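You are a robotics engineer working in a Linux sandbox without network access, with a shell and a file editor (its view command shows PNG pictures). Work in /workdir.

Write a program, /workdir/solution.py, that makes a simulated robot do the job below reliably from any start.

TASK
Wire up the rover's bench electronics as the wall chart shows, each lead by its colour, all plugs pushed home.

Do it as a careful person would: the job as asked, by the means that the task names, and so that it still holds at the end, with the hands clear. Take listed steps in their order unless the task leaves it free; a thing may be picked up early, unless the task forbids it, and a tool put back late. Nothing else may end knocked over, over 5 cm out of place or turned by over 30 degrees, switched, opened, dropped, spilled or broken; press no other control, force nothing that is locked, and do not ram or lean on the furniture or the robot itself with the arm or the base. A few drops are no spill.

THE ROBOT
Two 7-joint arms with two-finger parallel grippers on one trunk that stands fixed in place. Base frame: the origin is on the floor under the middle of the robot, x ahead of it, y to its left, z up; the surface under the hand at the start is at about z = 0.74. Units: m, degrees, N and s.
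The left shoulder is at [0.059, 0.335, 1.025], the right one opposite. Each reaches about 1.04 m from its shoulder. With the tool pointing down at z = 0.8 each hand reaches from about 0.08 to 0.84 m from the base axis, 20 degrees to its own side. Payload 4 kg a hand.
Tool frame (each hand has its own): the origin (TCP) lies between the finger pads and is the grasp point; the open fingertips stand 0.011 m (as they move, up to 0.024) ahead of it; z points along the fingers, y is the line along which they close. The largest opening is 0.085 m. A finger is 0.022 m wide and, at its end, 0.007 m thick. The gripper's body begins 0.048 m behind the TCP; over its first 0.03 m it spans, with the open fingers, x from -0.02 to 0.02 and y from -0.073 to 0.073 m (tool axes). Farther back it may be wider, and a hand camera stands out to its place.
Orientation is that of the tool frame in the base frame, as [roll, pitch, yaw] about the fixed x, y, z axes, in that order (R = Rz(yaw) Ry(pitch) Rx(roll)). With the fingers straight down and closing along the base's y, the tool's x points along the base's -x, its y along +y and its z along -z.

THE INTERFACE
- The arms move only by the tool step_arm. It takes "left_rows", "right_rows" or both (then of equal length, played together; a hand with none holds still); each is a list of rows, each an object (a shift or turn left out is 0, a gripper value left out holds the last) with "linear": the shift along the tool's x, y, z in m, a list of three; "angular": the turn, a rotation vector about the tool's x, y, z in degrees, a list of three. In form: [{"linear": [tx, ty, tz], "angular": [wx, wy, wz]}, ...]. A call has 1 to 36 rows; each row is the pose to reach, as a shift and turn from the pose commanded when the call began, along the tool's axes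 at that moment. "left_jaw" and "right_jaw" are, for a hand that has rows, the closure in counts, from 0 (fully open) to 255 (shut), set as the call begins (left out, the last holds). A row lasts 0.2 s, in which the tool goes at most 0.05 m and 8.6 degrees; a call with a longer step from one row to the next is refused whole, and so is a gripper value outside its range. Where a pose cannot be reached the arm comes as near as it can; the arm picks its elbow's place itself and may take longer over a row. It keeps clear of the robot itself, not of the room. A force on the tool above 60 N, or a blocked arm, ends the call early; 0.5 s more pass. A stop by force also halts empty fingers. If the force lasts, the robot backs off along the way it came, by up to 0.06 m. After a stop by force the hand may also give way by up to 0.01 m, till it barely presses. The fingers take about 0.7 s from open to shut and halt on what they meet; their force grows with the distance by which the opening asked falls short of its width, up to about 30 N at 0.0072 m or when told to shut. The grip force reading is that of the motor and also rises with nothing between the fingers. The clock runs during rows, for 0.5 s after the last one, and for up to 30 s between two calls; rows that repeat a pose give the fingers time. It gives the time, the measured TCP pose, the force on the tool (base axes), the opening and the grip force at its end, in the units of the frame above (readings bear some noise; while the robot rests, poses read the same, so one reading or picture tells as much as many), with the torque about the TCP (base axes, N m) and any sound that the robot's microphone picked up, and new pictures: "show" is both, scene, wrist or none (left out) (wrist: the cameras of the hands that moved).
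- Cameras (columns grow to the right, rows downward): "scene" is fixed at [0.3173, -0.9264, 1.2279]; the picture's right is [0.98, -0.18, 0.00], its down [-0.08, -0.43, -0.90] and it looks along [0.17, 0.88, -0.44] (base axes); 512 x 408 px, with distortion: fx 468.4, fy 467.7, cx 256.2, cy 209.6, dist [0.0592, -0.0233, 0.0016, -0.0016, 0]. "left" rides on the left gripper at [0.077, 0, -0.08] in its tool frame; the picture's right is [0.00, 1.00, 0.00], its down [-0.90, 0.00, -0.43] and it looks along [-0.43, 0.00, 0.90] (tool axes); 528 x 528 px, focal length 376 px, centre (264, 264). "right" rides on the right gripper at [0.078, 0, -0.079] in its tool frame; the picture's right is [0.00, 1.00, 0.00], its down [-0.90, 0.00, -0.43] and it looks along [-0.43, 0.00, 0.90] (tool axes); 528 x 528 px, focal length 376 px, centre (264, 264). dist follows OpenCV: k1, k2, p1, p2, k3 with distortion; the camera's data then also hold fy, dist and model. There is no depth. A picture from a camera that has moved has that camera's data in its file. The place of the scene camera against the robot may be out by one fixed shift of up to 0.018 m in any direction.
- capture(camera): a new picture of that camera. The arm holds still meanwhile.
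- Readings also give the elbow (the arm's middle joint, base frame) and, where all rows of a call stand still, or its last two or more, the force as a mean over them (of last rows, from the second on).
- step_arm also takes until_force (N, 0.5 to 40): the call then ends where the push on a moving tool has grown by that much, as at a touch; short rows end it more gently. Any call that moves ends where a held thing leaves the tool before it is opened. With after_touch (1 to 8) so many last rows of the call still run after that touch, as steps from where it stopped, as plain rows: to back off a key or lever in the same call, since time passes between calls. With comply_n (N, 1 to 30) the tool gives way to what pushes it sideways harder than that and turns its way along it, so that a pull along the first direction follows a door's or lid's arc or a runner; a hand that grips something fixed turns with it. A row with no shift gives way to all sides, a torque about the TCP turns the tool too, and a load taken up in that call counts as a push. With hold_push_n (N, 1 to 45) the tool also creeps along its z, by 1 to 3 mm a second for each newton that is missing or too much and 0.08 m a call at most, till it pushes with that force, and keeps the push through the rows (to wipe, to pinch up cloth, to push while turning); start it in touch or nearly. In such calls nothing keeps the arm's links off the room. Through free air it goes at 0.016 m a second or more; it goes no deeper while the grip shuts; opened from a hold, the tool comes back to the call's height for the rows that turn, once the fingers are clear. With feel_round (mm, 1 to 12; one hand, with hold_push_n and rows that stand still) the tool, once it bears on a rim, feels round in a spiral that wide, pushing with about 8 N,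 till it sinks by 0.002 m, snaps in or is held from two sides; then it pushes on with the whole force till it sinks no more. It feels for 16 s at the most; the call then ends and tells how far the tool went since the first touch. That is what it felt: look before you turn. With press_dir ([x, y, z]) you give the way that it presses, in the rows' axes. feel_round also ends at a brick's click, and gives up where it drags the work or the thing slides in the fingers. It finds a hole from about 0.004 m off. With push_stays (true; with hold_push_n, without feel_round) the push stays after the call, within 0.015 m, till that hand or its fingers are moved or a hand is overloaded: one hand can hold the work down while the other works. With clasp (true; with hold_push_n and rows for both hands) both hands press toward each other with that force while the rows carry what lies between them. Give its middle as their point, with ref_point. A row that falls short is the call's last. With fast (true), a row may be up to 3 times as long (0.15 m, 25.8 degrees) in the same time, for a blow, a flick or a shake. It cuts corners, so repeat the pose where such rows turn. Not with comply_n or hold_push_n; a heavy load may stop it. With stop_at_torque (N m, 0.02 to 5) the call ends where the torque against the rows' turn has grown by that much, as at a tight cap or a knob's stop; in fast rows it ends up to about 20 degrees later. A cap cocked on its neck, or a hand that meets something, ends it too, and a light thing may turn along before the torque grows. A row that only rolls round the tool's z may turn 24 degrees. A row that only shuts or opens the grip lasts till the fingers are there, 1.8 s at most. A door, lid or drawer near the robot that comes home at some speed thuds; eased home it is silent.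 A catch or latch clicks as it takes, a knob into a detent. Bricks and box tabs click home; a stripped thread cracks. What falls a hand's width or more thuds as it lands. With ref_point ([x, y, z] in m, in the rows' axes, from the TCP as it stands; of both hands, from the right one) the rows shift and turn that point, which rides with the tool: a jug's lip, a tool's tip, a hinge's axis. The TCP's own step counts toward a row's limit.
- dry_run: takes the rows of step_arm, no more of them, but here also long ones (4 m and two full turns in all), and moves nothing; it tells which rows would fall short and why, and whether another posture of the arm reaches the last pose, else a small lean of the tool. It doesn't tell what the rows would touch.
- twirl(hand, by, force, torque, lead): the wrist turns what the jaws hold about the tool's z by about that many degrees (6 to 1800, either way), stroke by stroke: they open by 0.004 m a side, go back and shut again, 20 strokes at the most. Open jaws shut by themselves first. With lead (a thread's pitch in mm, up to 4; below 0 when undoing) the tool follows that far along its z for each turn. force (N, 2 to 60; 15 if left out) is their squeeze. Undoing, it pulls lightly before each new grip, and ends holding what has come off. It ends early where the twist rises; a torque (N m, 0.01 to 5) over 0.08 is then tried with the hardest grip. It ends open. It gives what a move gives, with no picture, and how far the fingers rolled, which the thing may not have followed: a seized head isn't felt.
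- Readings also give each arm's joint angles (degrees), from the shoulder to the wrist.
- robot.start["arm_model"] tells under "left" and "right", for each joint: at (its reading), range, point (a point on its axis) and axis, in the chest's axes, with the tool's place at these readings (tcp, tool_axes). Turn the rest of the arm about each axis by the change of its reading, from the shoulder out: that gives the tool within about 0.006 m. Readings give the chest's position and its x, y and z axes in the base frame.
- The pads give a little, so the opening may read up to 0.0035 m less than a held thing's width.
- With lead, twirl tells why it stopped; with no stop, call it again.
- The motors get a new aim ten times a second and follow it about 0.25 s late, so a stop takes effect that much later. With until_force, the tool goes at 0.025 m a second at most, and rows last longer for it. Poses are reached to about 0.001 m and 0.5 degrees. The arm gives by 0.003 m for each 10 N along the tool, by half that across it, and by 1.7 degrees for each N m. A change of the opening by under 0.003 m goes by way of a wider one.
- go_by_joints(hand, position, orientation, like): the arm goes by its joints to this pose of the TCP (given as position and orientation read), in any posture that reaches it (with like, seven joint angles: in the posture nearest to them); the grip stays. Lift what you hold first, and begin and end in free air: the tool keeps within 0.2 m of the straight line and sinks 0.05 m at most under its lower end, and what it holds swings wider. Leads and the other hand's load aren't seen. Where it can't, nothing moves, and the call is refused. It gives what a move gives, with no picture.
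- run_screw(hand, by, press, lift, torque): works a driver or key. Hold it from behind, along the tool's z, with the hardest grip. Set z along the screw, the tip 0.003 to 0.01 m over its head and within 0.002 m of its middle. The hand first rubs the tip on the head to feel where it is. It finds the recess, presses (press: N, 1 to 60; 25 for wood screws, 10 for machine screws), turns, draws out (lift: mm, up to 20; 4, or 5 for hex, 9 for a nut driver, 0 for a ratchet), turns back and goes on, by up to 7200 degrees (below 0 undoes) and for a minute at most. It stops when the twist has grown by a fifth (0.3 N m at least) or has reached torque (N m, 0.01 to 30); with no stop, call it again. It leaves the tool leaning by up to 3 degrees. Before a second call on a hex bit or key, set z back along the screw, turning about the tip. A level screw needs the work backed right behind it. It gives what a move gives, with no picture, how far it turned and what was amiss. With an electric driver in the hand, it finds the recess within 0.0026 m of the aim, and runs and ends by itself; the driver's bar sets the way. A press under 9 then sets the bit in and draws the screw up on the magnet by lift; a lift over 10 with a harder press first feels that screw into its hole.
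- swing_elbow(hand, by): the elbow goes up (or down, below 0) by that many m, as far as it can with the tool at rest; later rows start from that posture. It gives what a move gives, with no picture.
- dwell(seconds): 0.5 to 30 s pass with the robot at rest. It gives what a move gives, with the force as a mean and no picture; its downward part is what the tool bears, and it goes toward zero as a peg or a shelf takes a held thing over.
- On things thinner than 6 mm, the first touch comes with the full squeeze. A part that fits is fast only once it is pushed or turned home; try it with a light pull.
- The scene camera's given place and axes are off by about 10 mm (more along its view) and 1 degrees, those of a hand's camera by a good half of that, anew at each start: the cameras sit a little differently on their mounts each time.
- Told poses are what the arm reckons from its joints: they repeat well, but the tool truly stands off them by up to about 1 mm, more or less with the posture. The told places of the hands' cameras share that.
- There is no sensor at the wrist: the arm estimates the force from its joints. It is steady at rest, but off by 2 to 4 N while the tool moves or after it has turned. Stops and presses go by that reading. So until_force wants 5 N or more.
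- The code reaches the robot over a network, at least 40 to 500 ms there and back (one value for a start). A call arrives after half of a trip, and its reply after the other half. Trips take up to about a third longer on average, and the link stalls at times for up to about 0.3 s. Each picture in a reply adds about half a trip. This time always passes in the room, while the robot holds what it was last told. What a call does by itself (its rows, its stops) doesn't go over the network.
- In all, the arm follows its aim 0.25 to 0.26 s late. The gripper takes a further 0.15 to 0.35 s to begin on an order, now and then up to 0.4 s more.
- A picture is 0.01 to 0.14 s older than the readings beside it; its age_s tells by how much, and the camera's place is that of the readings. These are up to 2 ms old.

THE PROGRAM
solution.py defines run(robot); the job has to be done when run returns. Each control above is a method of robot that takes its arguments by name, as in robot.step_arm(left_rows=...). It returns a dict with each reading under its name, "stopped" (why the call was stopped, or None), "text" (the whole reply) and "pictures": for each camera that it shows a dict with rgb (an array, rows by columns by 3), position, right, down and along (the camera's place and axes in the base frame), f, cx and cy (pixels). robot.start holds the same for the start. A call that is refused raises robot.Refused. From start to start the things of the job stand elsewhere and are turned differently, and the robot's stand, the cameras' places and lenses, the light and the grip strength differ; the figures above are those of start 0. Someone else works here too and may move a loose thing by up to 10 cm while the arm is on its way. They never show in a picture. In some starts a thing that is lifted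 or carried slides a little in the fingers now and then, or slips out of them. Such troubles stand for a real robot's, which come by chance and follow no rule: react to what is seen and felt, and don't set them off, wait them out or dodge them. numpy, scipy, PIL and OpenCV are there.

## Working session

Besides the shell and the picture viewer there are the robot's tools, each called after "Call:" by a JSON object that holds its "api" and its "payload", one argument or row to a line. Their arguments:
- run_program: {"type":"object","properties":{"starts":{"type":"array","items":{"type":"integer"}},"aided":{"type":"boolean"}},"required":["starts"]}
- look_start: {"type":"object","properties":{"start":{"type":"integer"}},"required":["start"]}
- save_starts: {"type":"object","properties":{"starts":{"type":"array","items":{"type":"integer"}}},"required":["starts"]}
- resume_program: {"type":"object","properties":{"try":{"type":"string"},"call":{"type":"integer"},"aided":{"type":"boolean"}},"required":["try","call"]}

Start 0 reads:
clock: 0.0
left_position: [0.5131, 0.1793, 0.9946]
left_orientation: [180.0, 0.0, -179.9]
left_force: [0.0, 0.0, 0.0]
left_torque: [0.0, 0.0, 0.0]
left_width: 0.0853
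left_gripper_force: 0.1
left_joint angles: [-15.9, 38.5, -61.9, 82.0, 33.9, 79.5, 133.1]
left_elbow: [0.3051, 0.4091, 1.3579]
right_position: [0.4481, -0.3076, 1.033]
right_orientation: [-179.9, 0.2, -179.9]
right_force: [0.0, 0.0, 0.0]
right_torque: [0.0, 0.0, 0.0]
right_width: 0.0853
right_gripper_force: 0.0
right_joint angles: [-47.8, 38.9, -89.5, 93.7, 39.2, 86.7, 135.9]
right_elbow: [0.2259, -0.5299, 1.3561]
chest position: [0.0001, 0.0001, 1.0249]
chest axes: [[1.0, 0.0004, 0.0], [-0.0004, 1.0, 0.0], [0.0, 0.0, 1.0]]
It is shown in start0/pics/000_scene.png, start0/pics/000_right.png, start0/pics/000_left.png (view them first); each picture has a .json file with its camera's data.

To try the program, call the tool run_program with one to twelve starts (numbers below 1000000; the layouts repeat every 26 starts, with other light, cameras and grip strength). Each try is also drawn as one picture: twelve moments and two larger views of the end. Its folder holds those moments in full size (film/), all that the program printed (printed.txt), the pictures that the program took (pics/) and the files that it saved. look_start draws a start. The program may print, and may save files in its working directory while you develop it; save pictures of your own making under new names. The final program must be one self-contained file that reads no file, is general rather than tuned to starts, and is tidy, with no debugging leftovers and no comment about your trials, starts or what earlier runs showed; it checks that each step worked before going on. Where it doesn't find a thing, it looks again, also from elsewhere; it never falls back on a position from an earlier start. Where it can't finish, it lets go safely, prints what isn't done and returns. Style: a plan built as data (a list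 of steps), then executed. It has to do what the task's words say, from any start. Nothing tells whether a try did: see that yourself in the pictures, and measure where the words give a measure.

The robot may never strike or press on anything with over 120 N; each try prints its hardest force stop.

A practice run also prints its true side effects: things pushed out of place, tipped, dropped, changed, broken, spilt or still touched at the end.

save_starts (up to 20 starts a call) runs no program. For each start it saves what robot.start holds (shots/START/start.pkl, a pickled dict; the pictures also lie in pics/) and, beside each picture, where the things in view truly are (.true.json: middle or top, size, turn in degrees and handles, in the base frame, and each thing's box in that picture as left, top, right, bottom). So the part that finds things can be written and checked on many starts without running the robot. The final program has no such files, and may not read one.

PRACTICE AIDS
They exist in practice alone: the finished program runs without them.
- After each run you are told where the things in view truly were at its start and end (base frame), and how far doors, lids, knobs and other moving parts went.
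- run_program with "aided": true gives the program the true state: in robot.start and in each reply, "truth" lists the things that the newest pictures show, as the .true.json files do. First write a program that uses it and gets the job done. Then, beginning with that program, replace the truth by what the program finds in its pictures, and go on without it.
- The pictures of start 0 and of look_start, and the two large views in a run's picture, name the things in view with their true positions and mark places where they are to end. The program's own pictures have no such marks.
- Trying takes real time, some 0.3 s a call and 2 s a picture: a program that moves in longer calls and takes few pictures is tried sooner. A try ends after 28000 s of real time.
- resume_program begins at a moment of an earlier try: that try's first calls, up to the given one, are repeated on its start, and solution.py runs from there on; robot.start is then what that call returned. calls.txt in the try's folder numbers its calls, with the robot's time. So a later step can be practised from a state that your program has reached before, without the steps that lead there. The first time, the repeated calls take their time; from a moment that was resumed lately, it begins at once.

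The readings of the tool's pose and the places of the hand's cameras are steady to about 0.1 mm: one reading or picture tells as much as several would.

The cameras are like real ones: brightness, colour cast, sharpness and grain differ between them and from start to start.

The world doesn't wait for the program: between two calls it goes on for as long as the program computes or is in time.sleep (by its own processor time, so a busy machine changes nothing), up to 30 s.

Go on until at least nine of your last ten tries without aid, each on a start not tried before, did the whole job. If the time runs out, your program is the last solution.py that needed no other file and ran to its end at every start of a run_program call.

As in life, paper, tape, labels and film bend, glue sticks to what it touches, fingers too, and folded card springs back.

```bash
cd /workdir; ls -laR . | head -50; cat start0/pics/*.json; nproc; free -g; python3 -V; pip list 2>/dev/null
```

```text
.:
total 16
drwxr-xr-x  4 agent agent 4096 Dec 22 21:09 .
drwxr-xr-x 22 root  root  4096 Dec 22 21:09 ..
drwxr-xr-x  2 agent agent 4096 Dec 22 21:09 pics
drwxr-xr-x  3 agent agent 4096 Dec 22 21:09 start0

./pics:
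total 8
drwxr-xr-x 2 agent agent 4096 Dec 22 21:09 .
drwxr-xr-x 4 agent agent 4096 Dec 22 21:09 ..

./start0:
total 12
drwxr-xr-x 3 agent agent 4096 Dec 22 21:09 .
drwxr-xr-x 4 agent agent 4096 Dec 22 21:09 ..
drwxr-xr-x 2 agent agent 4096 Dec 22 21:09 pics

./start0/pics:
total 1100
drwxr-xr-x 2 agent agent   4096 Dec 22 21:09 .
drwxr-xr-x 3 agent agent   4096 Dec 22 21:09 ..
-rw-r--r-- 1 agent agent    195 Jan  1  1970 000_left.json
-rw-r--r-- 1 agent agent 423699 Jan  1  1970 000_left.png
-rw-r--r-- 1 agent agent    196 Jan  1  1970 000_right.json
-rw-r--r-- 1 agent agent 373881 Jan  1  1970 000_right.png
-rw-r--r-- 1 agent agent    276 Jan  1  1970 000_scene.json
-rw-r--r-- 1 agent agent 300239 Jan  1  1970 000_scene.png
{"position": [0.436, 0.1795, 1.0753], "right": [-0.0029, 1.0, -0.0002], "down": [0.9028, 0.0027, 0.4301], "along": [0.4301, 0.0011, -0.9029], "f": 376.4, "cx": 264.0, "cy": 264.0, "age_s": 0.047}{"position": [0.369, -0.308, 1.1122], "right": [-0.0026, 1.0, -0.0026], "down": [0.9014, 0.0034, 0.4332], "along": [0.4332, -0.0013, -0.9014], "f": 376.4, "cx": 264.0, "cy": 264.0, "age_s": 0.028}{"position": [0.3173, -0.9264, 1.2279], "right": [0.9829, -0.1841, 0.0], "down": [-0.0814, -0.4345, -0.897], "along": [0.1651, 0.8817, -0.4421], "f": 468.4, "cx": 256.2, "cy": 209.6, "fy": 467.7, "dist": [0.0592, -0.0233, 0.0016, -0.0016, 0], "model": "radial", "age_s": 0.04}2
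               total        used        free      shared  buff/cache   available
Mem:               3           0           3           0           0           3
Swap:              0           0           0
Python 3.13.15
```

View /workdir/start0/pics/000_scene.png

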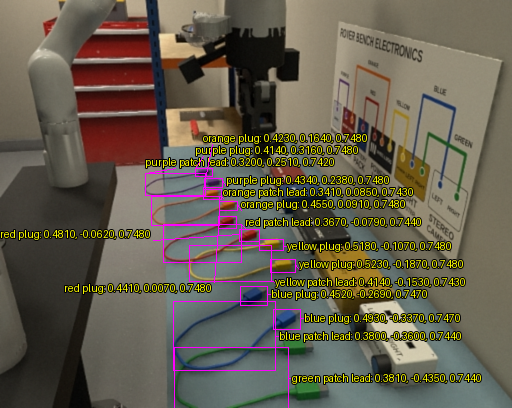

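View /workdir/start0/pics/000_right.png

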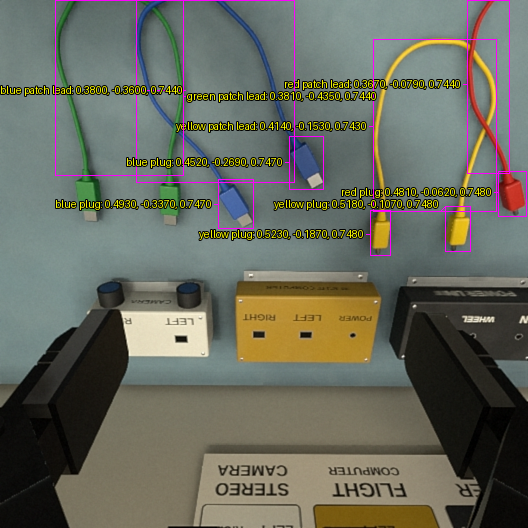

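View /workdir/start0/pics/000_left.png

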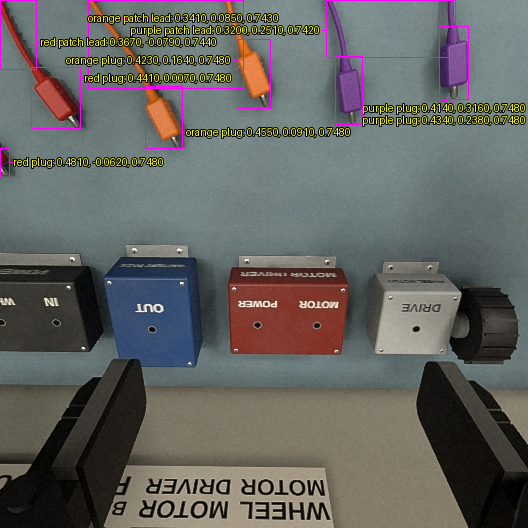

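Call:
{"api": "save_starts", "payload": {
  "starts": [0,1,2,3,4,5,6,7,8,9,10,11,12]
}}

```text
shots/0: start.pkl, pics/000_scene.true.json, pics/000_right.true.json, pics/000_left.true.json
shots/1: start.pkl, pics/000_scene.true.json, pics/000_right.true.json, pics/000_left.true.json
shots/2: start.pkl, pics/000_scene.true.json, pics/000_right.true.json, pics/000_left.true.json
shots/3: start.pkl, pics/000_scene.true.json, pics/000_right.true.json, pics/000_left.true.json
shots/4: start.pkl, pics/000_scene.true.json, pics/000_right.true.json, pics/000_left.true.json
shots/5: start.pkl, pics/000_scene.true.json, pics/000_right.true.json, pics/000_left.true.json
shots/6: start.pkl, pics/000_scene.true.json, pics/000_right.true.json, pics/000_left.true.json
shots/7: start.pkl, pics/000_scene.true.json, pics/000_right.true.json, pics/000_left.true.json
shots/8: start.pkl, pics/000_scene.true.json, pics/000_right.true.json, pics/000_left.true.json
shots/9: start.pkl, pics/000_scene.true.json, pics/000_right.true.json, pics/000_left.true.json
shots/10: start.pkl, pics/000_scene.true.json, pics/000_right.true.json, pics/000_left.true.json
shots/11: start.pkl, pics/000_scene.true.json, pics/000_right.true.json, pics/000_left.true.json
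shots/12: start.pkl, pics/000_scene.true.json, pics/000_right.true.json, pics/000_left.true.json
```

Call:
{"api": "look_start", "payload": {
  "start": 1
}}

```text
clock: 0.0
left_position: [0.4409, 0.1302, 1.0495]
left_orientation: [180.0, 0.0, -180.0]
left_force: [0.0, 0.0, 0.0]
left_torque: [0.0, 0.0, 0.0]
left_width: 0.0853
left_gripper_force: 0.0
left_joint angles: [8.4, 19.3, -27.0, 84.7, 8.8, 78.1, 144.1]
left_elbow: [0.1951, 0.316, 1.423]
right_position: [0.4722, -0.2706, 1.0497]
right_orientation: [-180.0, 0.1, -180.0]
right_force: [0.0, 0.0, 0.0]
right_torque: [0.0, 0.0, 0.0]
right_width: 0.0853
right_gripper_force: 0.1
right_joint angles: [-37.1, 32.9, -75.8, 86.5, 31.9, 85.3, 141.0]
right_elbow: [0.2321, -0.4732, 1.3821]
chest position: [0.0, 0.0001, 1.0247]
chest axes: [[1.0, 0.0004, 0.0], [-0.0004, 1.0, 0.0], [0.0, 0.0, 1.0]]
pictures: runs/002_start1/pics/000_scene.png, runs/002_start1/pics/000_right.png, runs/002_start1/pics/000_left.png
```

Call:
{"api": "save_starts", "payload": {
  "starts": [13,14,15,16,17,18,19,20,21,22,23,24,25]
}}

```text
shots/13: start.pkl, pics/000_scene.true.json, pics/000_right.true.json, pics/000_left.true.json
shots/14: start.pkl, pics/000_scene.true.json, pics/000_right.true.json, pics/000_left.true.json
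shots/15: start.pkl, pics/000_scene.true.json, pics/000_right.true.json, pics/000_left.true.json
shots/16: start.pkl, pics/000_scene.true.json, pics/000_right.true.json, pics/000_left.true.json
shots/17: start.pkl, pics/000_scene.true.json, pics/000_right.true.json, pics/000_left.true.json
shots/18: start.pkl, pics/000_scene.true.json, pics/000_right.true.json, pics/000_left.true.json
shots/19: start.pkl, pics/000_scene.true.json, pics/000_right.true.json, pics/000_left.true.json
shots/20: start.pkl, pics/000_scene.true.json, pics/000_right.true.json, pics/000_left.true.json
shots/21: start.pkl, pics/000_scene.true.json, pics/000_right.true.json, pics/000_left.true.json
shots/22: start.pkl, pics/000_scene.true.json, pics/000_right.true.json, pics/000_left.true.json
shots/23: start.pkl, pics/000_scene.true.json, pics/000_right.true.json, pics/000_left.true.json
shots/24: start.pkl, pics/000_scene.true.json, pics/000_right.true.json, pics/000_left.true.json
shots/25: start.pkl, pics/000_scene.true.json, pics/000_right.true.json, pics/000_left.true.json
```

```bash
cd /workdir; mkdir -p dev v; cat > dev/mont.py <<'E'
import pickle,cv2,numpy as np,sys
ims=[]
for s in range(0,12):
    d=pickle.load(open(f'shots/{s}/start.pkl','rb'))
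    im=d['pictures']['scene']['rgb'][:,:,::-1].copy()
    cv2.putText(im,str(s),(5,25),0,0.9,(0,255,255),2)
    ims.append(im)
cv2.imwrite('v/a.jpg',np.vstack([np.hstack(ims[i:i+4]) for i in range(0,12,4)]),[1,92])
E
python3 dev/mont.py; python3 -c "
import json
for s in range(26):
    n={}
    for c in ['left','right','scene']:
        for t in json.load(open(f'shots/{s}/pics/000_{c}.true.json'))['things']:
            n[(t['name'],tuple(t['centre']))]=t
    print(s,' '.join('%s%s(%.2f,%.2f,%d)'%(t['name'][:2],'U' if t['size'][0]>.017 else '',t['centre'][0],t['centre'][1],t['yaw']-90) for t in sorted(n.values(),key=lambda t:-t['centre'][1]) if 'plug' in t['name']), set(k[0] for k in n if 'plug' not in k[0] and 'lead' not in k[0]),max(t['centre'][2] for t in n.values()))
"
```

```text
0 pu(0.41,0.32,14) pu(0.43,0.24,14) or(0.42,0.16,24) or(0.46,0.09,24) re(0.44,0.01,30) re(0.48,-0.06,28) ye(0.52,-0.11,4) ye(0.52,-0.19,3) blU(0.45,-0.27,31) blU(0.49,-0.34,31) set() 0.748
1 pu(0.44,0.39,7) pu(0.45,0.31,7) or(0.55,0.23,-2) or(0.54,0.15,-2) re(0.55,-0.01,-4) ye(0.57,-0.05,-3) re(0.55,-0.09,-3) blU(0.47,-0.12,5) ye(0.56,-0.13,-2) blU(0.48,-0.20,5) set() 0.748
2 pu(0.55,0.47,-18) pu(0.53,0.39,-18) or(0.46,0.31,21) or(0.49,0.23,21) re(0.58,0.17,-16) re(0.56,0.10,-13) ye(0.54,0.04,-8) ye(0.53,-0.03,-8) blU(0.52,-0.08,2) blU(0.53,-0.16,2) set() 0.748
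3 pu(0.59,0.39,-1) pu(0.59,0.31,-1) or(0.47,0.18,15) or(0.49,0.11,15) re(0.53,0.02,4) re(0.53,-0.06,4) ye(0.52,-0.12,3) ye(0.52,-0.20,3) blU(0.55,-0.24,15) blU(0.57,-0.32,15) set() 0.748
4 pu(0.56,0.29,1) or(0.47,0.22,-8) pu(0.56,0.21,1) or(0.46,0.14,-8) re(0.55,0.12,-3) re(0.55,0.04,-3) ye(0.58,-0.03,-5) ye(0.57,-0.11,-5) blU(0.52,-0.17,-1) blU(0.51,-0.25,-1) set() 0.748
5 pu(0.51,0.35,12) pu(0.53,0.27,12) or(0.49,0.19,29) or(0.53,0.12,29) re(0.48,0.07,1) re(0.48,-0.01,1) ye(0.47,-0.09,12) ye(0.48,-0.16,11) blU(0.48,-0.25,-19) blU(0.45,-0.33,-25) set() 0.748
6 pu(0.54,0.28,-26) pu(0.51,0.21,-26) or(0.51,0.05,-9) or(0.50,-0.03,-9) re(0.52,-0.09,-13) re(0.50,-0.17,-13) ye(0.58,-0.17,-1) ye(0.58,-0.26,-1) blU(0.56,-0.31,10) blU(0.58,-0.39,10) set() 0.748
7 pu(0.60,0.37,17) pu(0.62,0.29,17) or(0.60,0.20,20) or(0.63,0.13,20) re(0.62,0.06,6) re(0.63,-0.02,6) ye(0.61,-0.11,-3) blU(0.51,-0.15,-5) ye(0.61,-0.19,-3) blU(0.50,-0.23,-6) set() 0.748
8 pu(0.61,0.36,-16) pu(0.59,0.28,-16) or(0.52,0.11,7) or(0.55,0.04,8) re(0.60,0.03,-25) re(0.57,-0.04,-19) ye(0.57,-0.12,27) ye(0.61,-0.20,27) blU(0.56,-0.28,18) blU(0.58,-0.36,18) set() 0.748
9 pu(0.58,0.45,-29) pu(0.54,0.38,-29) or(0.53,0.31,-23) or(0.50,0.24,-23) re(0.51,0.12,24) re(0.55,0.05,24) ye(0.52,-0.01,26) ye(0.55,-0.09,26) blU(0.48,-0.12,-3) blU(0.48,-0.20,-3) set() 0.75
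10 pu(0.49,0.45,19) pu(0.51,0.38,19) or(0.47,0.26,-25) or(0.43,0.19,-25) re(0.56,0.13,-9) re(0.55,0.05,-8) ye(0.56,0.01,-2) ye(0.56,-0.07,-2) blU(0.56,-0.12,5) blU(0.57,-0.20,5) set() 0.748
11 pu(0.53,0.47,-25) pu(0.49,0.40,-25) or(0.46,0.28,-31) or(0.42,0.21,-31) re(0.53,0.03,-3) ye(0.52,-0.00,6) re(0.52,-0.05,-3) blU(0.45,-0.06,21) ye(0.53,-0.08,6) blU(0.48,-0.13,23) set() 0.748
12 pu(0.54,0.41,-18) pu(0.51,0.33,-18) or(0.48,0.28,23) or(0.52,0.20,23) re(0.51,0.13,11) re(0.52,0.06,8) ye(0.55,0.00,-5) ye(0.55,-0.08,-5) blU(0.48,-0.14,-17) blU(0.46,-0.22,-17) set() 0.748
13 pu(0.60,0.39,-34) pu(0.55,0.32,-34) or(0.57,0.22,-13) or(0.55,0.14,-13) re(0.58,0.10,2) re(0.58,0.02,2) ye(0.58,-0.06,-1) ye(0.58,-0.14,-1) blU(0.50,-0.23,11) blU(0.52,-0.31,11) set() 0.748
14 pu(0.52,0.31,7) pu(0.53,0.23,2) or(0.55,0.16,-17) or(0.53,0.08,-16) re(0.54,0.01,-24) re(0.50,-0.07,-24) ye(0.52,-0.12,-11) ye(0.50,-0.20,-11) blU(0.56,-0.29,12) blU(0.57,-0.37,12) set() 0.748
15 pu(0.43,0.32,-11) pu(0.42,0.24,-11) or(0.49,0.22,-3) or(0.49,0.14,-3) re(0.49,0.04,-14) re(0.47,-0.04,-14) ye(0.52,-0.14,-19) blU(0.42,-0.16,-7) ye(0.50,-0.21,-19) blU(0.41,-0.24,-8) set() 0.748
16 pu(0.54,0.48,-16) pu(0.52,0.40,-16) or(0.44,0.20,-19) re(0.52,0.17,-11) or(0.41,0.12,-19) re(0.50,0.09,-11) ye(0.52,0.04,-16) ye(0.50,-0.04,-16) blU(0.50,-0.18,18) blU(0.52,-0.26,18) set() 0.748
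17 pu(0.48,0.36,18) pu(0.49,0.27,15) or(0.57,0.21,-14) or(0.55,0.13,-16) re(0.51,0.02,-14) re(0.49,-0.06,-13) ye(0.56,-0.07,-29) ye(0.52,-0.14,-29) blU(0.50,-0.22,2) blU(0.50,-0.30,-4) set() 0.748
18 pu(0.45,0.21,-3) pu(0.45,0.13,-3) or(0.43,0.04,22) re(0.53,-0.02,16) or(0.46,-0.03,22) re(0.56,-0.10,16) ye(0.56,-0.17,-7) ye(0.55,-0.24,-7) blU(0.46,-0.28,30) blU(0.50,-0.35,30) set() 0.748
19 pu(0.56,0.34,-2) pu(0.55,0.26,-2) or(0.50,0.16,26) or(0.54,0.09,26) re(0.55,0.01,31) re(0.59,-0.06,30) ye(0.62,-0.12,-12) blU(0.53,-0.16,4) ye(0.60,-0.20,-12) blU(0.53,-0.24,3) set() 0.748
20 pu(0.48,0.30,23) pu(0.51,0.23,23) or(0.59,0.23,26) or(0.62,0.16,26) re(0.60,0.07,15) re(0.62,-0.01,15) ye(0.61,-0.05,-5) ye(0.60,-0.13,-5) blU(0.58,-0.19,-24) blU(0.55,-0.27,-24) set() 0.748
21 pu(0.45,0.32,-15) pu(0.43,0.24,-13) or(0.55,0.23,6) or(0.55,0.14,4) re(0.57,0.09,-10) re(0.56,0.01,-10) ye(0.58,-0.05,-10) ye(0.57,-0.13,-10) blU(0.50,-0.24,-19) blU(0.48,-0.32,-19) set() 0.748
22 pu(0.61,0.33,13) pu(0.63,0.25,13) or(0.50,0.21,11) or(0.51,0.13,11) re(0.59,0.12,11) re(0.60,0.04,11) ye(0.55,-0.01,28) ye(0.58,-0.08,27) blU(0.59,-0.16,-16) blU(0.57,-0.24,-18) set() 0.748
23 pu(0.49,0.45,-5) pu(0.49,0.38,-5) or(0.52,0.30,-13) or(0.50,0.23,-13) re(0.49,0.14,-12) re(0.47,0.06,-12) ye(0.49,0.02,12) ye(0.51,-0.06,12) blU(0.51,-0.17,1) blU(0.51,-0.25,1) set() 0.748
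24 pu(0.47,0.29,20) pu(0.50,0.21,20) or(0.55,0.13,24) or(0.58,0.06,24) re(0.51,-0.02,-1) re(0.51,-0.10,-1) ye(0.55,-0.15,-1) blU(0.57,-0.19,5) ye(0.55,-0.23,-3) blU(0.57,-0.27,5) set() 0.748
25 pu(0.48,0.48,-15) pu(0.47,0.40,-15) or(0.41,0.21,-7) or(0.41,0.13,-7) re(0.50,0.13,8) ye(0.46,0.10,-1) re(0.51,0.05,8) ye(0.46,0.02,-1) blU(0.48,-0.15,33) blU(0.52,-0.21,33) set() 0.748
```

View /workdir/v/a.jpg

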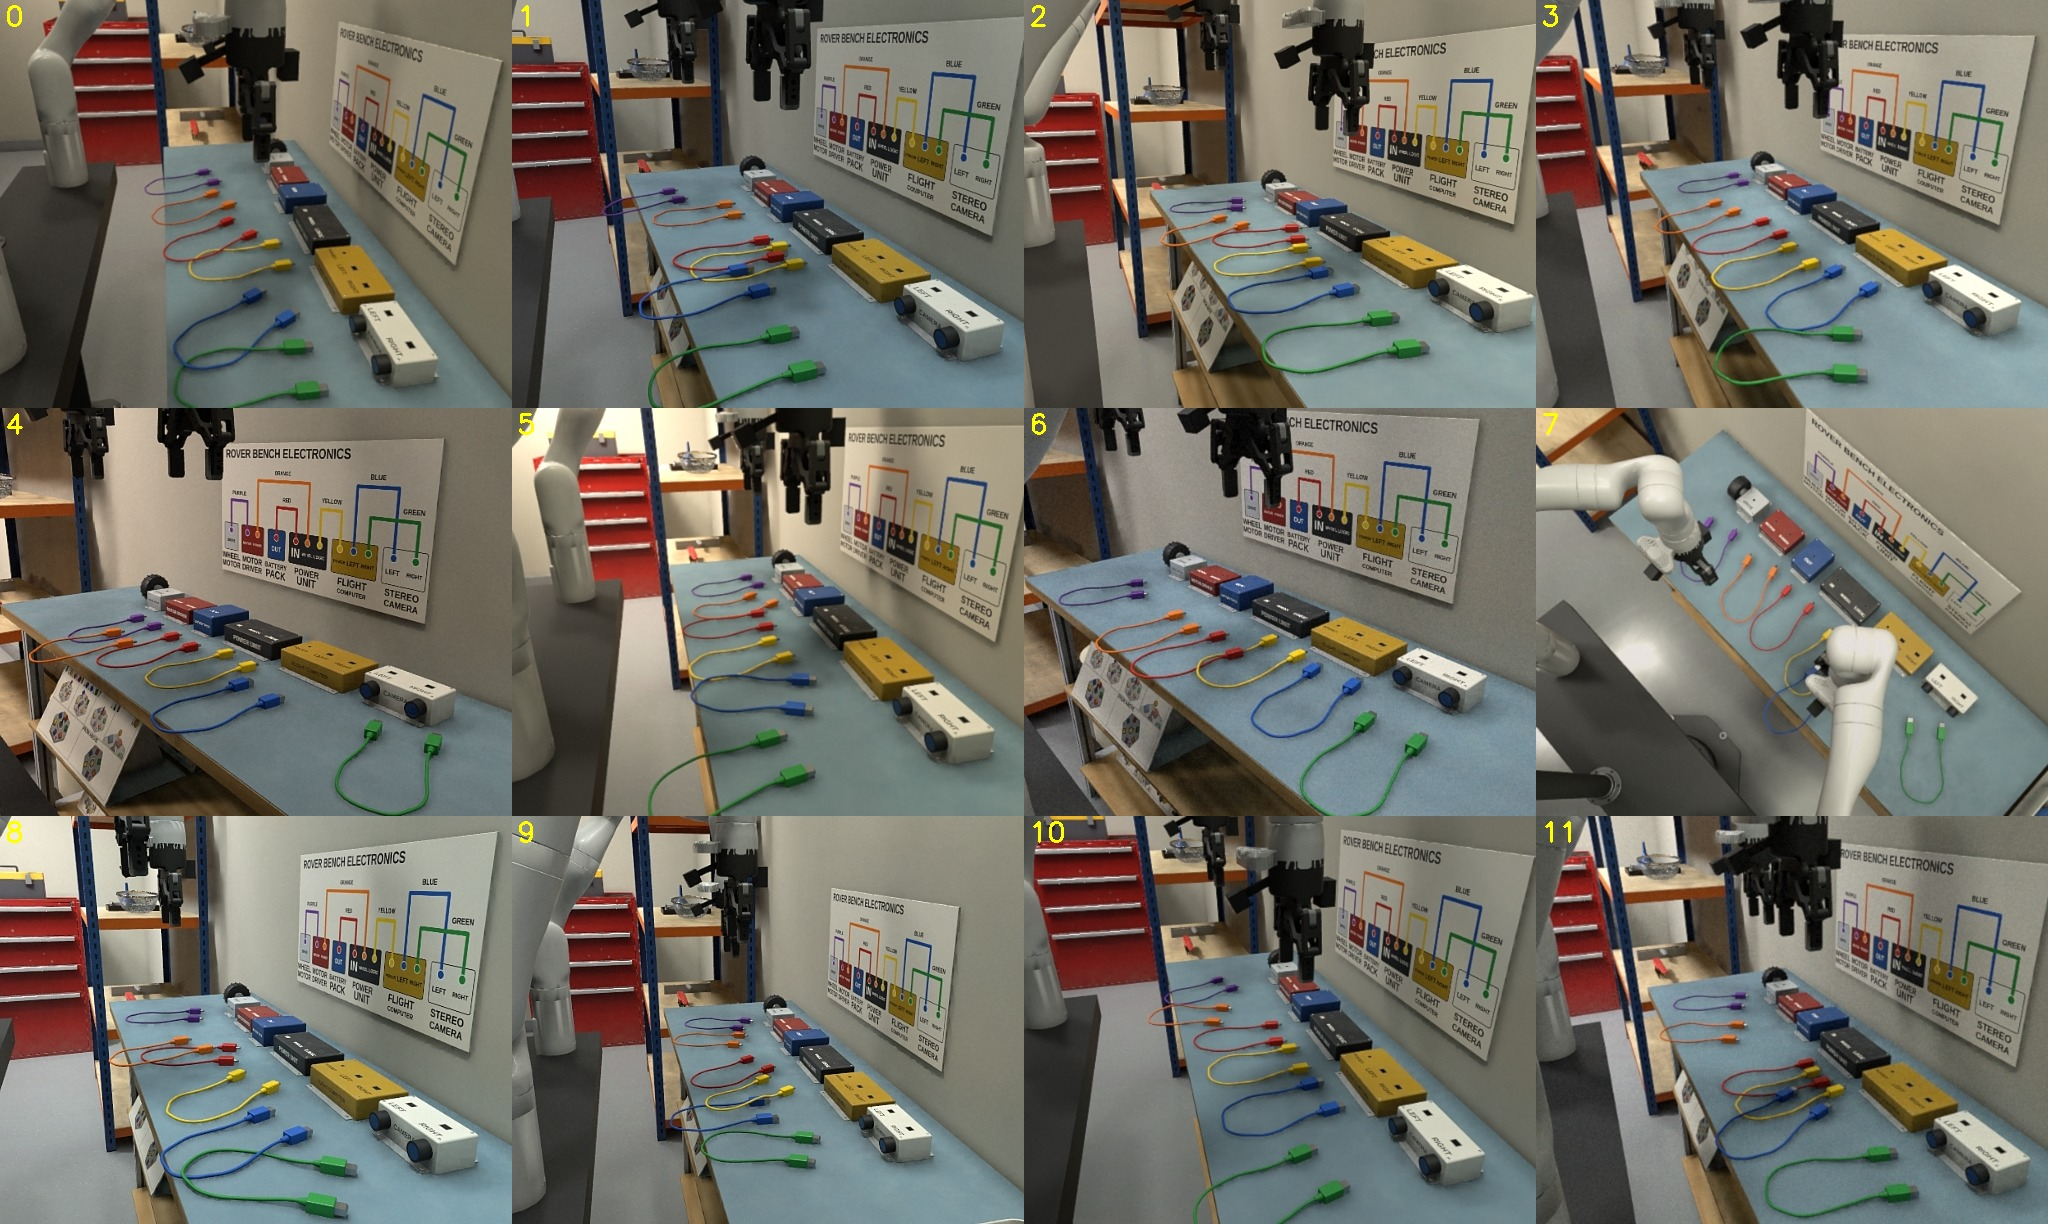

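```bash
cd /workdir; cat > dev/mont.py <<'E'
import pickle,cv2,numpy as np,sys
ims=[]
for s in list(range(12,26))+[0]:
    d=pickle.load(open(f'shots/{s}/start.pkl','rb'))
    im=d['pictures']['scene']['rgb'][:,:,::-1].copy()
    im=cv2.resize(im,(400,319),interpolation=cv2.INTER_AREA)
    cv2.putText(im,str(s),(5,25),0,0.9,(0,255,255),2)
    ims.append(im)
cv2.imwrite('v/a.jpg',np.vstack([np.hstack(ims[i:i+5]) for i in range(0,15,5)]),[1,92])
from scipy.spatial.transform import Rotation as Ro
np.set_printoptions(precision=4,suppress=True,linewidth=200)
for s in range(0,26,3):
    d=pickle.load(open(f'shots/{s}/start.pkl','rb'))
    for h in ['left','right']:
        R=Ro.from_euler('xyz',d[h+'_orientation'],degrees=True).as_matrix(); p=d['pictures'][h]
        print(s,h,d[h+'_position'],R.T@(p['position']-d[h+'_position']),R.T@p['along'],R.T@p['right'],p['f'],p['rgb'].shape,p.get('dist'),d['chest position'])
E
python3 dev/mont.py
```

```text
0 left [0.5131, 0.1793, 0.9946] [ 0.0771  0.0003 -0.0807] [-0.4301  0.0003  0.9029] [0.0012 1.     0.0002] 376.4 (528, 528, 3) None [0.0001, 0.0001, 1.0249]
0 right [0.4481, -0.3076, 1.033] [ 0.0788 -0.0004 -0.0795] [-0.43   -0.0005  0.9029] [0.0009 1.     0.0009] 376.4 (528, 528, 3) None [0.0001, 0.0001, 1.0249]
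3 left [0.4392, 0.1337, 1.047] [ 0.0771 -0.0002 -0.0807] [-0.4303 -0.0005  0.9028] [0.0016 1.     0.0013] 376.4 (528, 528, 3) None [-0.0001, -0.0, 1.0248]
3 right [0.492, -0.2311, 1.0423] [ 0.0767 -0.0008 -0.0803] [-0.4294  0.0002  0.9032] [0.0008 1.     0.0002] 376.4 (528, 528, 3) None [-0.0001, -0.0, 1.0248]
6 left [0.4537, 0.0746, 1.0895] [ 0.077   0.0001 -0.0805] [-0.4315 -0.0001  0.9021] [0.0007 1.     0.0004] 376.4 (528, 528, 3) None [-0.0, -0.0, 1.0248]
6 right [0.4625, -0.2852, 1.057] [ 0.077   0.0007 -0.0798] [-0.4318  0.0001  0.9019] [-0.0002  1.     -0.0002] 376.4 (528, 528, 3) None [-0.0, -0.0, 1.0248]
9 left [0.4971, 0.2192, 1.0014] [ 0.0771 -0.0001 -0.0806] [-0.4309 -0.0001  0.9025] [-0.0001  1.      0.    ] 376.4 (528, 528, 3) None [0.0002, -0.0, 1.0248]
9 right [0.4478, -0.1043, 1.0853] [ 0.0767 -0.0008 -0.08  ] [-0.431  -0.0005  0.9024] [-0.0003  1.      0.0004] 376.4 (528, 528, 3) None [0.0002, -0.0, 1.0248]
12 left [0.5011, 0.2103, 1.0183] [ 0.0773  0.0002 -0.0806] [-0.4296 -0.0001  0.903 ] [-0.0014  1.     -0.0005] 376.4 (528, 528, 3) None [0.0001, -0.0001, 1.0245]
12 right [0.5154, -0.1713, 1.0305] [ 0.0773 -0.0008 -0.0802] [-0.4294  0.0001  0.9032] [-0.001   1.     -0.0006] 376.4 (528, 528, 3) None [0.0001, -0.0001, 1.0245]
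15 left [0.5053, 0.1994, 1.0291] [ 0.0772  0.0003 -0.0807] [-0.4286  0.0001  0.9035] [-0.0003  1.     -0.0002] 376.4 (528, 528, 3) None [0.0, -0.0001, 1.0249]
15 right [0.5423, -0.3147, 0.9943] [ 0.0773 -0.0008 -0.0801] [-0.4282  0.0006  0.9037] [-0.0006  1.     -0.001 ] 376.4 (528, 528, 3) None [0.0, -0.0001, 1.0249]
18 left [0.4557, 0.0627, 1.0986] [ 0.0769 -0.0002 -0.0805] [-0.4298  0.0015  0.903 ] [-0.0001  1.     -0.0017] 376.4 (528, 528, 3) None [0.0001, 0.0001, 1.0249]
18 right [0.4397, -0.3201, 1.0886] [ 0.0772 -0.0006 -0.0801] [-0.4296  0.0009  0.9031] [ 0.0003  1.     -0.001 ] 376.4 (528, 528, 3) None [0.0001, 0.0001, 1.0249]
21 left [0.5035, 0.2048, 1.0444] [ 0.077  -0.0001 -0.0802] [-0.4311 -0.0006  0.9023] [-0.0011  1.      0.0001] 376.4 (528, 528, 3) None [-0.0, -0.0, 1.0248]
21 right [0.5439, -0.3122, 0.992] [ 0.0769 -0.0005 -0.0799] [-0.4315 -0.0002  0.9021] [0.0005 1.     0.0005] 376.4 (528, 528, 3) None [-0.0, -0.0, 1.0248]
24 left [0.4566, 0.0501, 1.011] [ 0.077   0.0002 -0.0804] [-0.43   -0.0011  0.9028] [-0.0004  1.      0.0011] 376.4 (528, 528, 3) None [0.0, 0.0002, 1.0247]
24 right [0.4597, -0.2904, 1.0342] [ 0.0769 -0.0003 -0.0799] [-0.431  -0.0001  0.9023] [-0.0002  1.      0.    ] 376.4 (528, 528, 3) None [0.0, 0.0002, 1.0247]
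```

View /workdir/v/a.jpg

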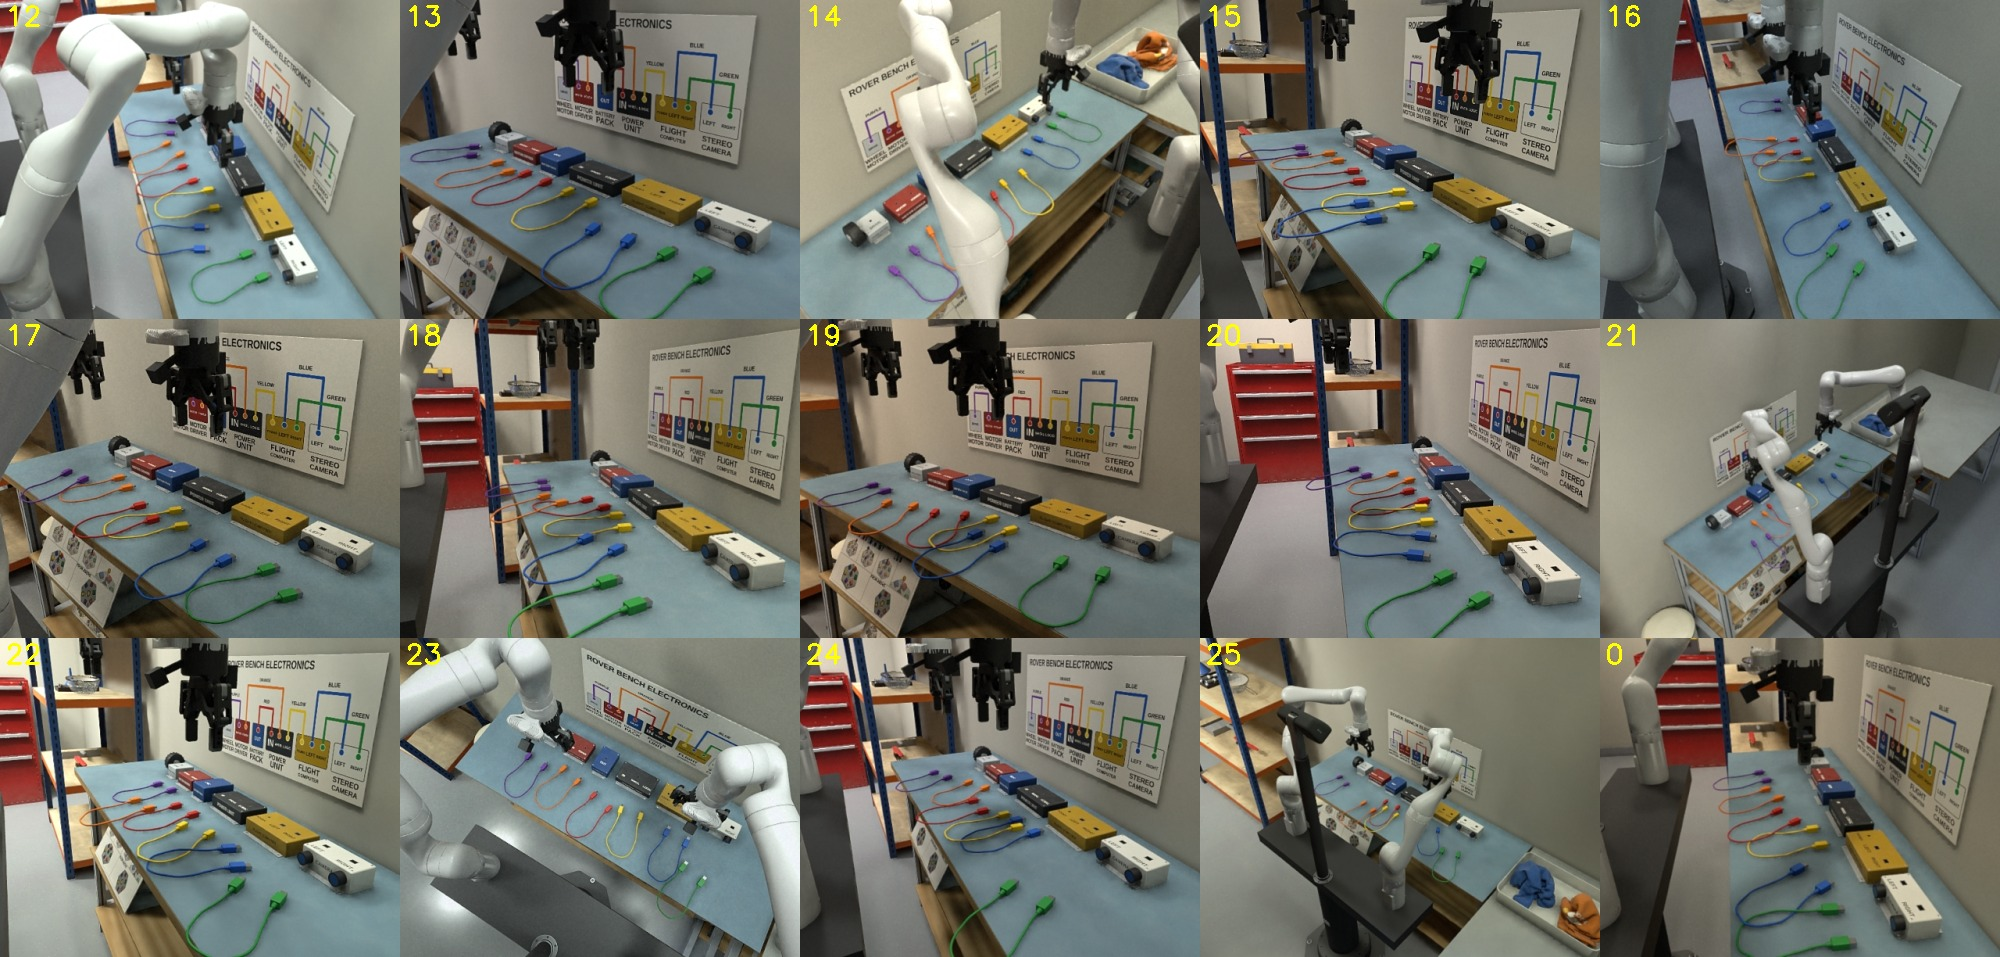

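```bash
cd /workdir; cat > dev/base.py <<'E'
import numpy as np, cv2, pickle, time
from scipy.spatial.transform import Rotation as Ro
np.set_printoptions(precision=4,suppress=True,linewidth=200)
def tool_rot(yaw,lean,roll=0):
    return Ro.from_euler('ZYZ',[yaw,180-lean,roll],degrees=True).as_matrix()
class Arm:
    def __init__(s,robot,h,log):
        s.r=robot;s.h=h;s.log=log
    @property
    def last(s): return s.log[-1]
    def pose(s):
        return np.array(s.last[s.h+'_position']),Ro.from_euler('xyz',s.last[s.h+'_orientation'],degrees=True).as_matrix()
    def step(s,rows,jaw=None,**k):
        k[s.h+'_rows']=rows
        if jaw is not None:k[s.h+'_jaw']=int(jaw)
        r=s.r.step_arm(**k); s.log.append(r)
        print(len(s.log)-1,s.h,'t',r['clock'],r[s.h+'_position'],r[s.h+'_orientation'],'F',r[s.h+'_force'],'w',r[s.h+'_width'],r[s.h+'_gripper_force'],'q',r[s.h+'_joint angles'],r['stopped'],[(a,b) for a,b in r.items() if a not in s.log[0]])
        return r
    def move(s,p,R=None,v=0.04,w=8,jaw=None,show=None,**k):
        p0,R0=s.pose()
        if R is None:R=R0
        d=R0.T@(np.array(p)-p0); a=Ro.from_matrix(R0.T@R).as_rotvec(degrees=True)
        n=int(max(1,np.ceil(np.linalg.norm(d)/v),np.ceil(np.linalg.norm(a)/w)))
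        if show:k['show']=show
        return s.step([{'linear':list(d*i/n),'angular':list(a*i/n)} for i in range(1,n+1)],jaw,**k)
    def jaw(s,j,**k): return s.step([{'linear':[0,0,0]}],j,**k)
    def cap(s,c=None):
        r=s.r.capture(camera=c or s.h); 
        q=dict(s.last); q.update(r); s.log.append(q); return q
def run(robot):
    log=[robot.start]
    try: main(robot,Arm(robot,'left',log),Arm(robot,'right',log))
    finally: pickle.dump(log,open('log.pkl','wb'))
E
cat > dev/e1.py <<'E'
def main(robot,L,R):
    L.move([0.42,0.3,1.05],tool_rot(0,0),show='wrist')
    print(L.last['text'])
    R.move([0.42,-0.06,1.05],tool_rot(0,50),show='both')
    r=robot.capture(camera='right'); print(r.keys(), r['text'])
    for y in [-0.1,-0.27,-0.42]:
        R.move([0.6,y,0.86],tool_rot(0,0),show='wrist')
        R.move([0.58,y-0.06,0.86],tool_rot(0,0),show='wrist')
    R.move([0.56,-0.27,0.83],tool_rot(0,50),show='both')
    R.move([0.47,-0.34,0.82],tool_rot(30,0),show='wrist')
    R.move([0.50,-0.34,0.82],tool_rot(120,0),show='wrist')
    R.move([0.52,-0.32,0.79],tool_rot(200,25),show='both')
    R.move([0.47,-0.34,0.9],tool_rot(100,0))
    R.move([0.45,-0.4,1.0],tool_rot(0,0))
    for y in [0.3,0.15,0.0]:
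        L.move([0.6,y,0.86],tool_rot(0,0),show='wrist')
        L.move([0.58,y-0.06,0.86],tool_rot(0,0),show='wrist')
    L.move([0.44,0.09,0.80],tool_rot(24,0),show='both')
E
cat dev/base.py dev/e1.py > solution.py
```

```text
(no output)
```

Call:
{"api": "run_program", "payload": {
  "starts": [0],
  "aided": true
}}

```text
start 0: the program ran to its end; ended at 40 s after 22 calls; force stops 0; side effects: none; picture: runs/004_start0/film.png
truly, at the start (base frame, m): purple patch lead middle [0.32, 0.251, 0.742]; purple plug middle [0.414, 0.316, 0.748], turned 104.0 degrees; purple plug middle [0.434, 0.238, 0.748], turned 104.0 degrees; orange patch lead middle [0.341, 0.085, 0.743]; orange plug middle [0.423, 0.164, 0.748], turned 114.0 degrees; orange plug middle [0.455, 0.091, 0.748], turned 114.0 degrees; red patch lead middle [0.367, -0.079, 0.744]; red plug middle [0.441, 0.007, 0.748], turned 120.0 degrees; red plug middle [0.481, -0.062, 0.748], turned 118.0 degrees; yellow patch lead middle [0.414, -0.153, 0.743]; yellow plug middle [0.518, -0.107, 0.748], turned 94.0 degrees; yellow plug middle [0.523, -0.187, 0.748], turned 93.0 degrees; blue patch lead middle [0.38, -0.36, 0.744]; blue plug middle [0.452, -0.269, 0.747], turned 121.0 degrees; blue plug middle [0.493, -0.337, 0.747], turned 121.0 degrees; green patch lead middle [0.381, -0.435, 0.744]
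truly, at the end (base frame, m): purple patch lead middle [0.32, 0.251, 0.742]; purple plug middle [0.414, 0.316, 0.748], turned 104.0 degrees; purple plug middle [0.434, 0.238, 0.748], turned 104.0 degrees; orange patch lead middle [0.341, 0.085, 0.743]; orange plug middle [0.423, 0.164, 0.748], turned 114.0 degrees; orange plug middle [0.455, 0.091, 0.748], turned 114.0 degrees; red patch lead middle [0.367, -0.079, 0.744]; red plug middle [0.441, 0.007, 0.748], turned 120.0 degrees; red plug middle [0.481, -0.062, 0.748], turned 118.0 degrees; yellow patch lead middle [0.414, -0.153, 0.743]; yellow plug middle [0.518, -0.107, 0.748], turned 94.0 degrees; yellow plug middle [0.523, -0.187, 0.748], turned 93.0 degrees; blue patch lead middle [0.38, -0.36, 0.744]; blue plug middle [0.452, -0.269, 0.747], turned 121.0 degrees; blue plug middle [0.493, -0.337, 0.747], turned 121.0 degrees; green patch lead middle [0.381, -0.435, 0.744]
.0, 0.0])]
12 right t 24.8 [0.4815, -0.3397, 0.8201] [-179.8, 0.1, -116.2] F [-3.0, 0.9, 0.2] w 0.0853 0.1 q [-37.8, 97.0, -116.6, 108.1, 88.8, 117.3, 175.0] None [('right hand out of reach, approached as far as the arm can', 'row 1 (row 1: joint 6, 7 at its end (1 is at the shoulder); short by 0.003 m and 8.0 degrees)'), ("right joints allow a turn about the tool's z of", [350.0, 0.0])]
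13 right t 26.0 [0.4815, -0.3397, 0.82] [-179.8, 0.1, -116.2] F [-2.9, 0.4, 0.3] w 0.0853 0.0 q [-37.8, 97.0, -116.6, 108.1, 88.8, 117.3, 175.0] None [('right hand out of reach, approached as far as the arm can', 'row 1 (row 1: joint 6, 7 at its end (1 is at the shoulder); short by 0.016 m and 7.0 degrees)'), ("right joints allow a turn about the tool's z of", [350.0, 0.0])]
14 right t 28.4 [0.4511, -0.4004, 1.0005] [179.9, -0.2, -179.7] F [-0.6, 0.0, -0.2] w 0.0853 0.0 q [-56.5, 57.1, -104.3, 96.2, 55.1, 98.5, 133.7] None [("right joints allow a turn about the tool's z of", [360.0, -50.0])]
15 left t 30.7 [0.5999, 0.2995, 0.8593] [-180.0, -0.1, -179.9] F [1.9, -1.3, -1.5] w 0.0853 0.1 q [-23.8, 53.2, -53.7, 80.4, 43.9, 68.4, 145.0] None [("left joints allow a turn about the tool's z of", [40.0, -360.0])]
16 left t 31.9 [0.5797, 0.2405, 0.8609] [179.9, 0.1, 179.8] F [0.9, -1.5, -1.8] w 0.0853 0.2 q [-18.1, 51.5, -53.3, 83.7, 43.3, 66.7, 138.0] None [("left joints allow a turn about the tool's z of", [50.0, -360.0])]
17 left t 33.4 [0.5995, 0.1502, 0.8599] [179.9, -0.2, 179.8] F [-0.2, -1.5, -1.2] w 0.0853 0.0 q [-5.8, 55.6, -52.2, 73.4, 43.5, 71.3, 132.8] None [("left joints allow a turn about the tool's z of", [50.0, -360.0])]
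18 left t 34.6 [0.5807, 0.0896, 0.8598] [179.9, 0.0, -179.7] F [-0.4, -0.7, -0.9] w 0.0853 0.1 q [1.2, 55.6, -51.2, 72.4, 42.9, 71.3, 126.7] None [("left joints allow a turn about the tool's z of", [60.0, -360.0])]
19 left t 36.1 [0.5989, 0.0, 0.8608] [-179.8, 0.0, 179.7] F [-0.5, -2.5, -0.9] w 0.0853 0.0 q [13.5, 61.4, -49.2, 55.7, 42.6, 78.1, 127.0] None [("left joints allow a turn about the tool's z of", [50.0, -340.0])]
20 left t 37.5 [0.5807, -0.0598, 0.8601] [180.0, 0.0, -179.8] F [0.3, -1.8, -1.7] w 0.0853 0.1 q [21.0, 63.9, -49.3, 49.2, 43.6, 81.0, 123.2] None [("left joints allow a turn about the tool's z of", [60.0, -330.0])]
21 left t 39.7 [0.4403, 0.0899, 0.7994] [-179.8, 0.2, -156.1] F [-1.7, -0.1, -3.6] w 0.0853 0.1 q [4.5, 46.6, -43.9, 103.7, 43.2, 47.6, 85.9] None [("left joints allow a turn about the tool's z of", [110.0, -360.0])]
```

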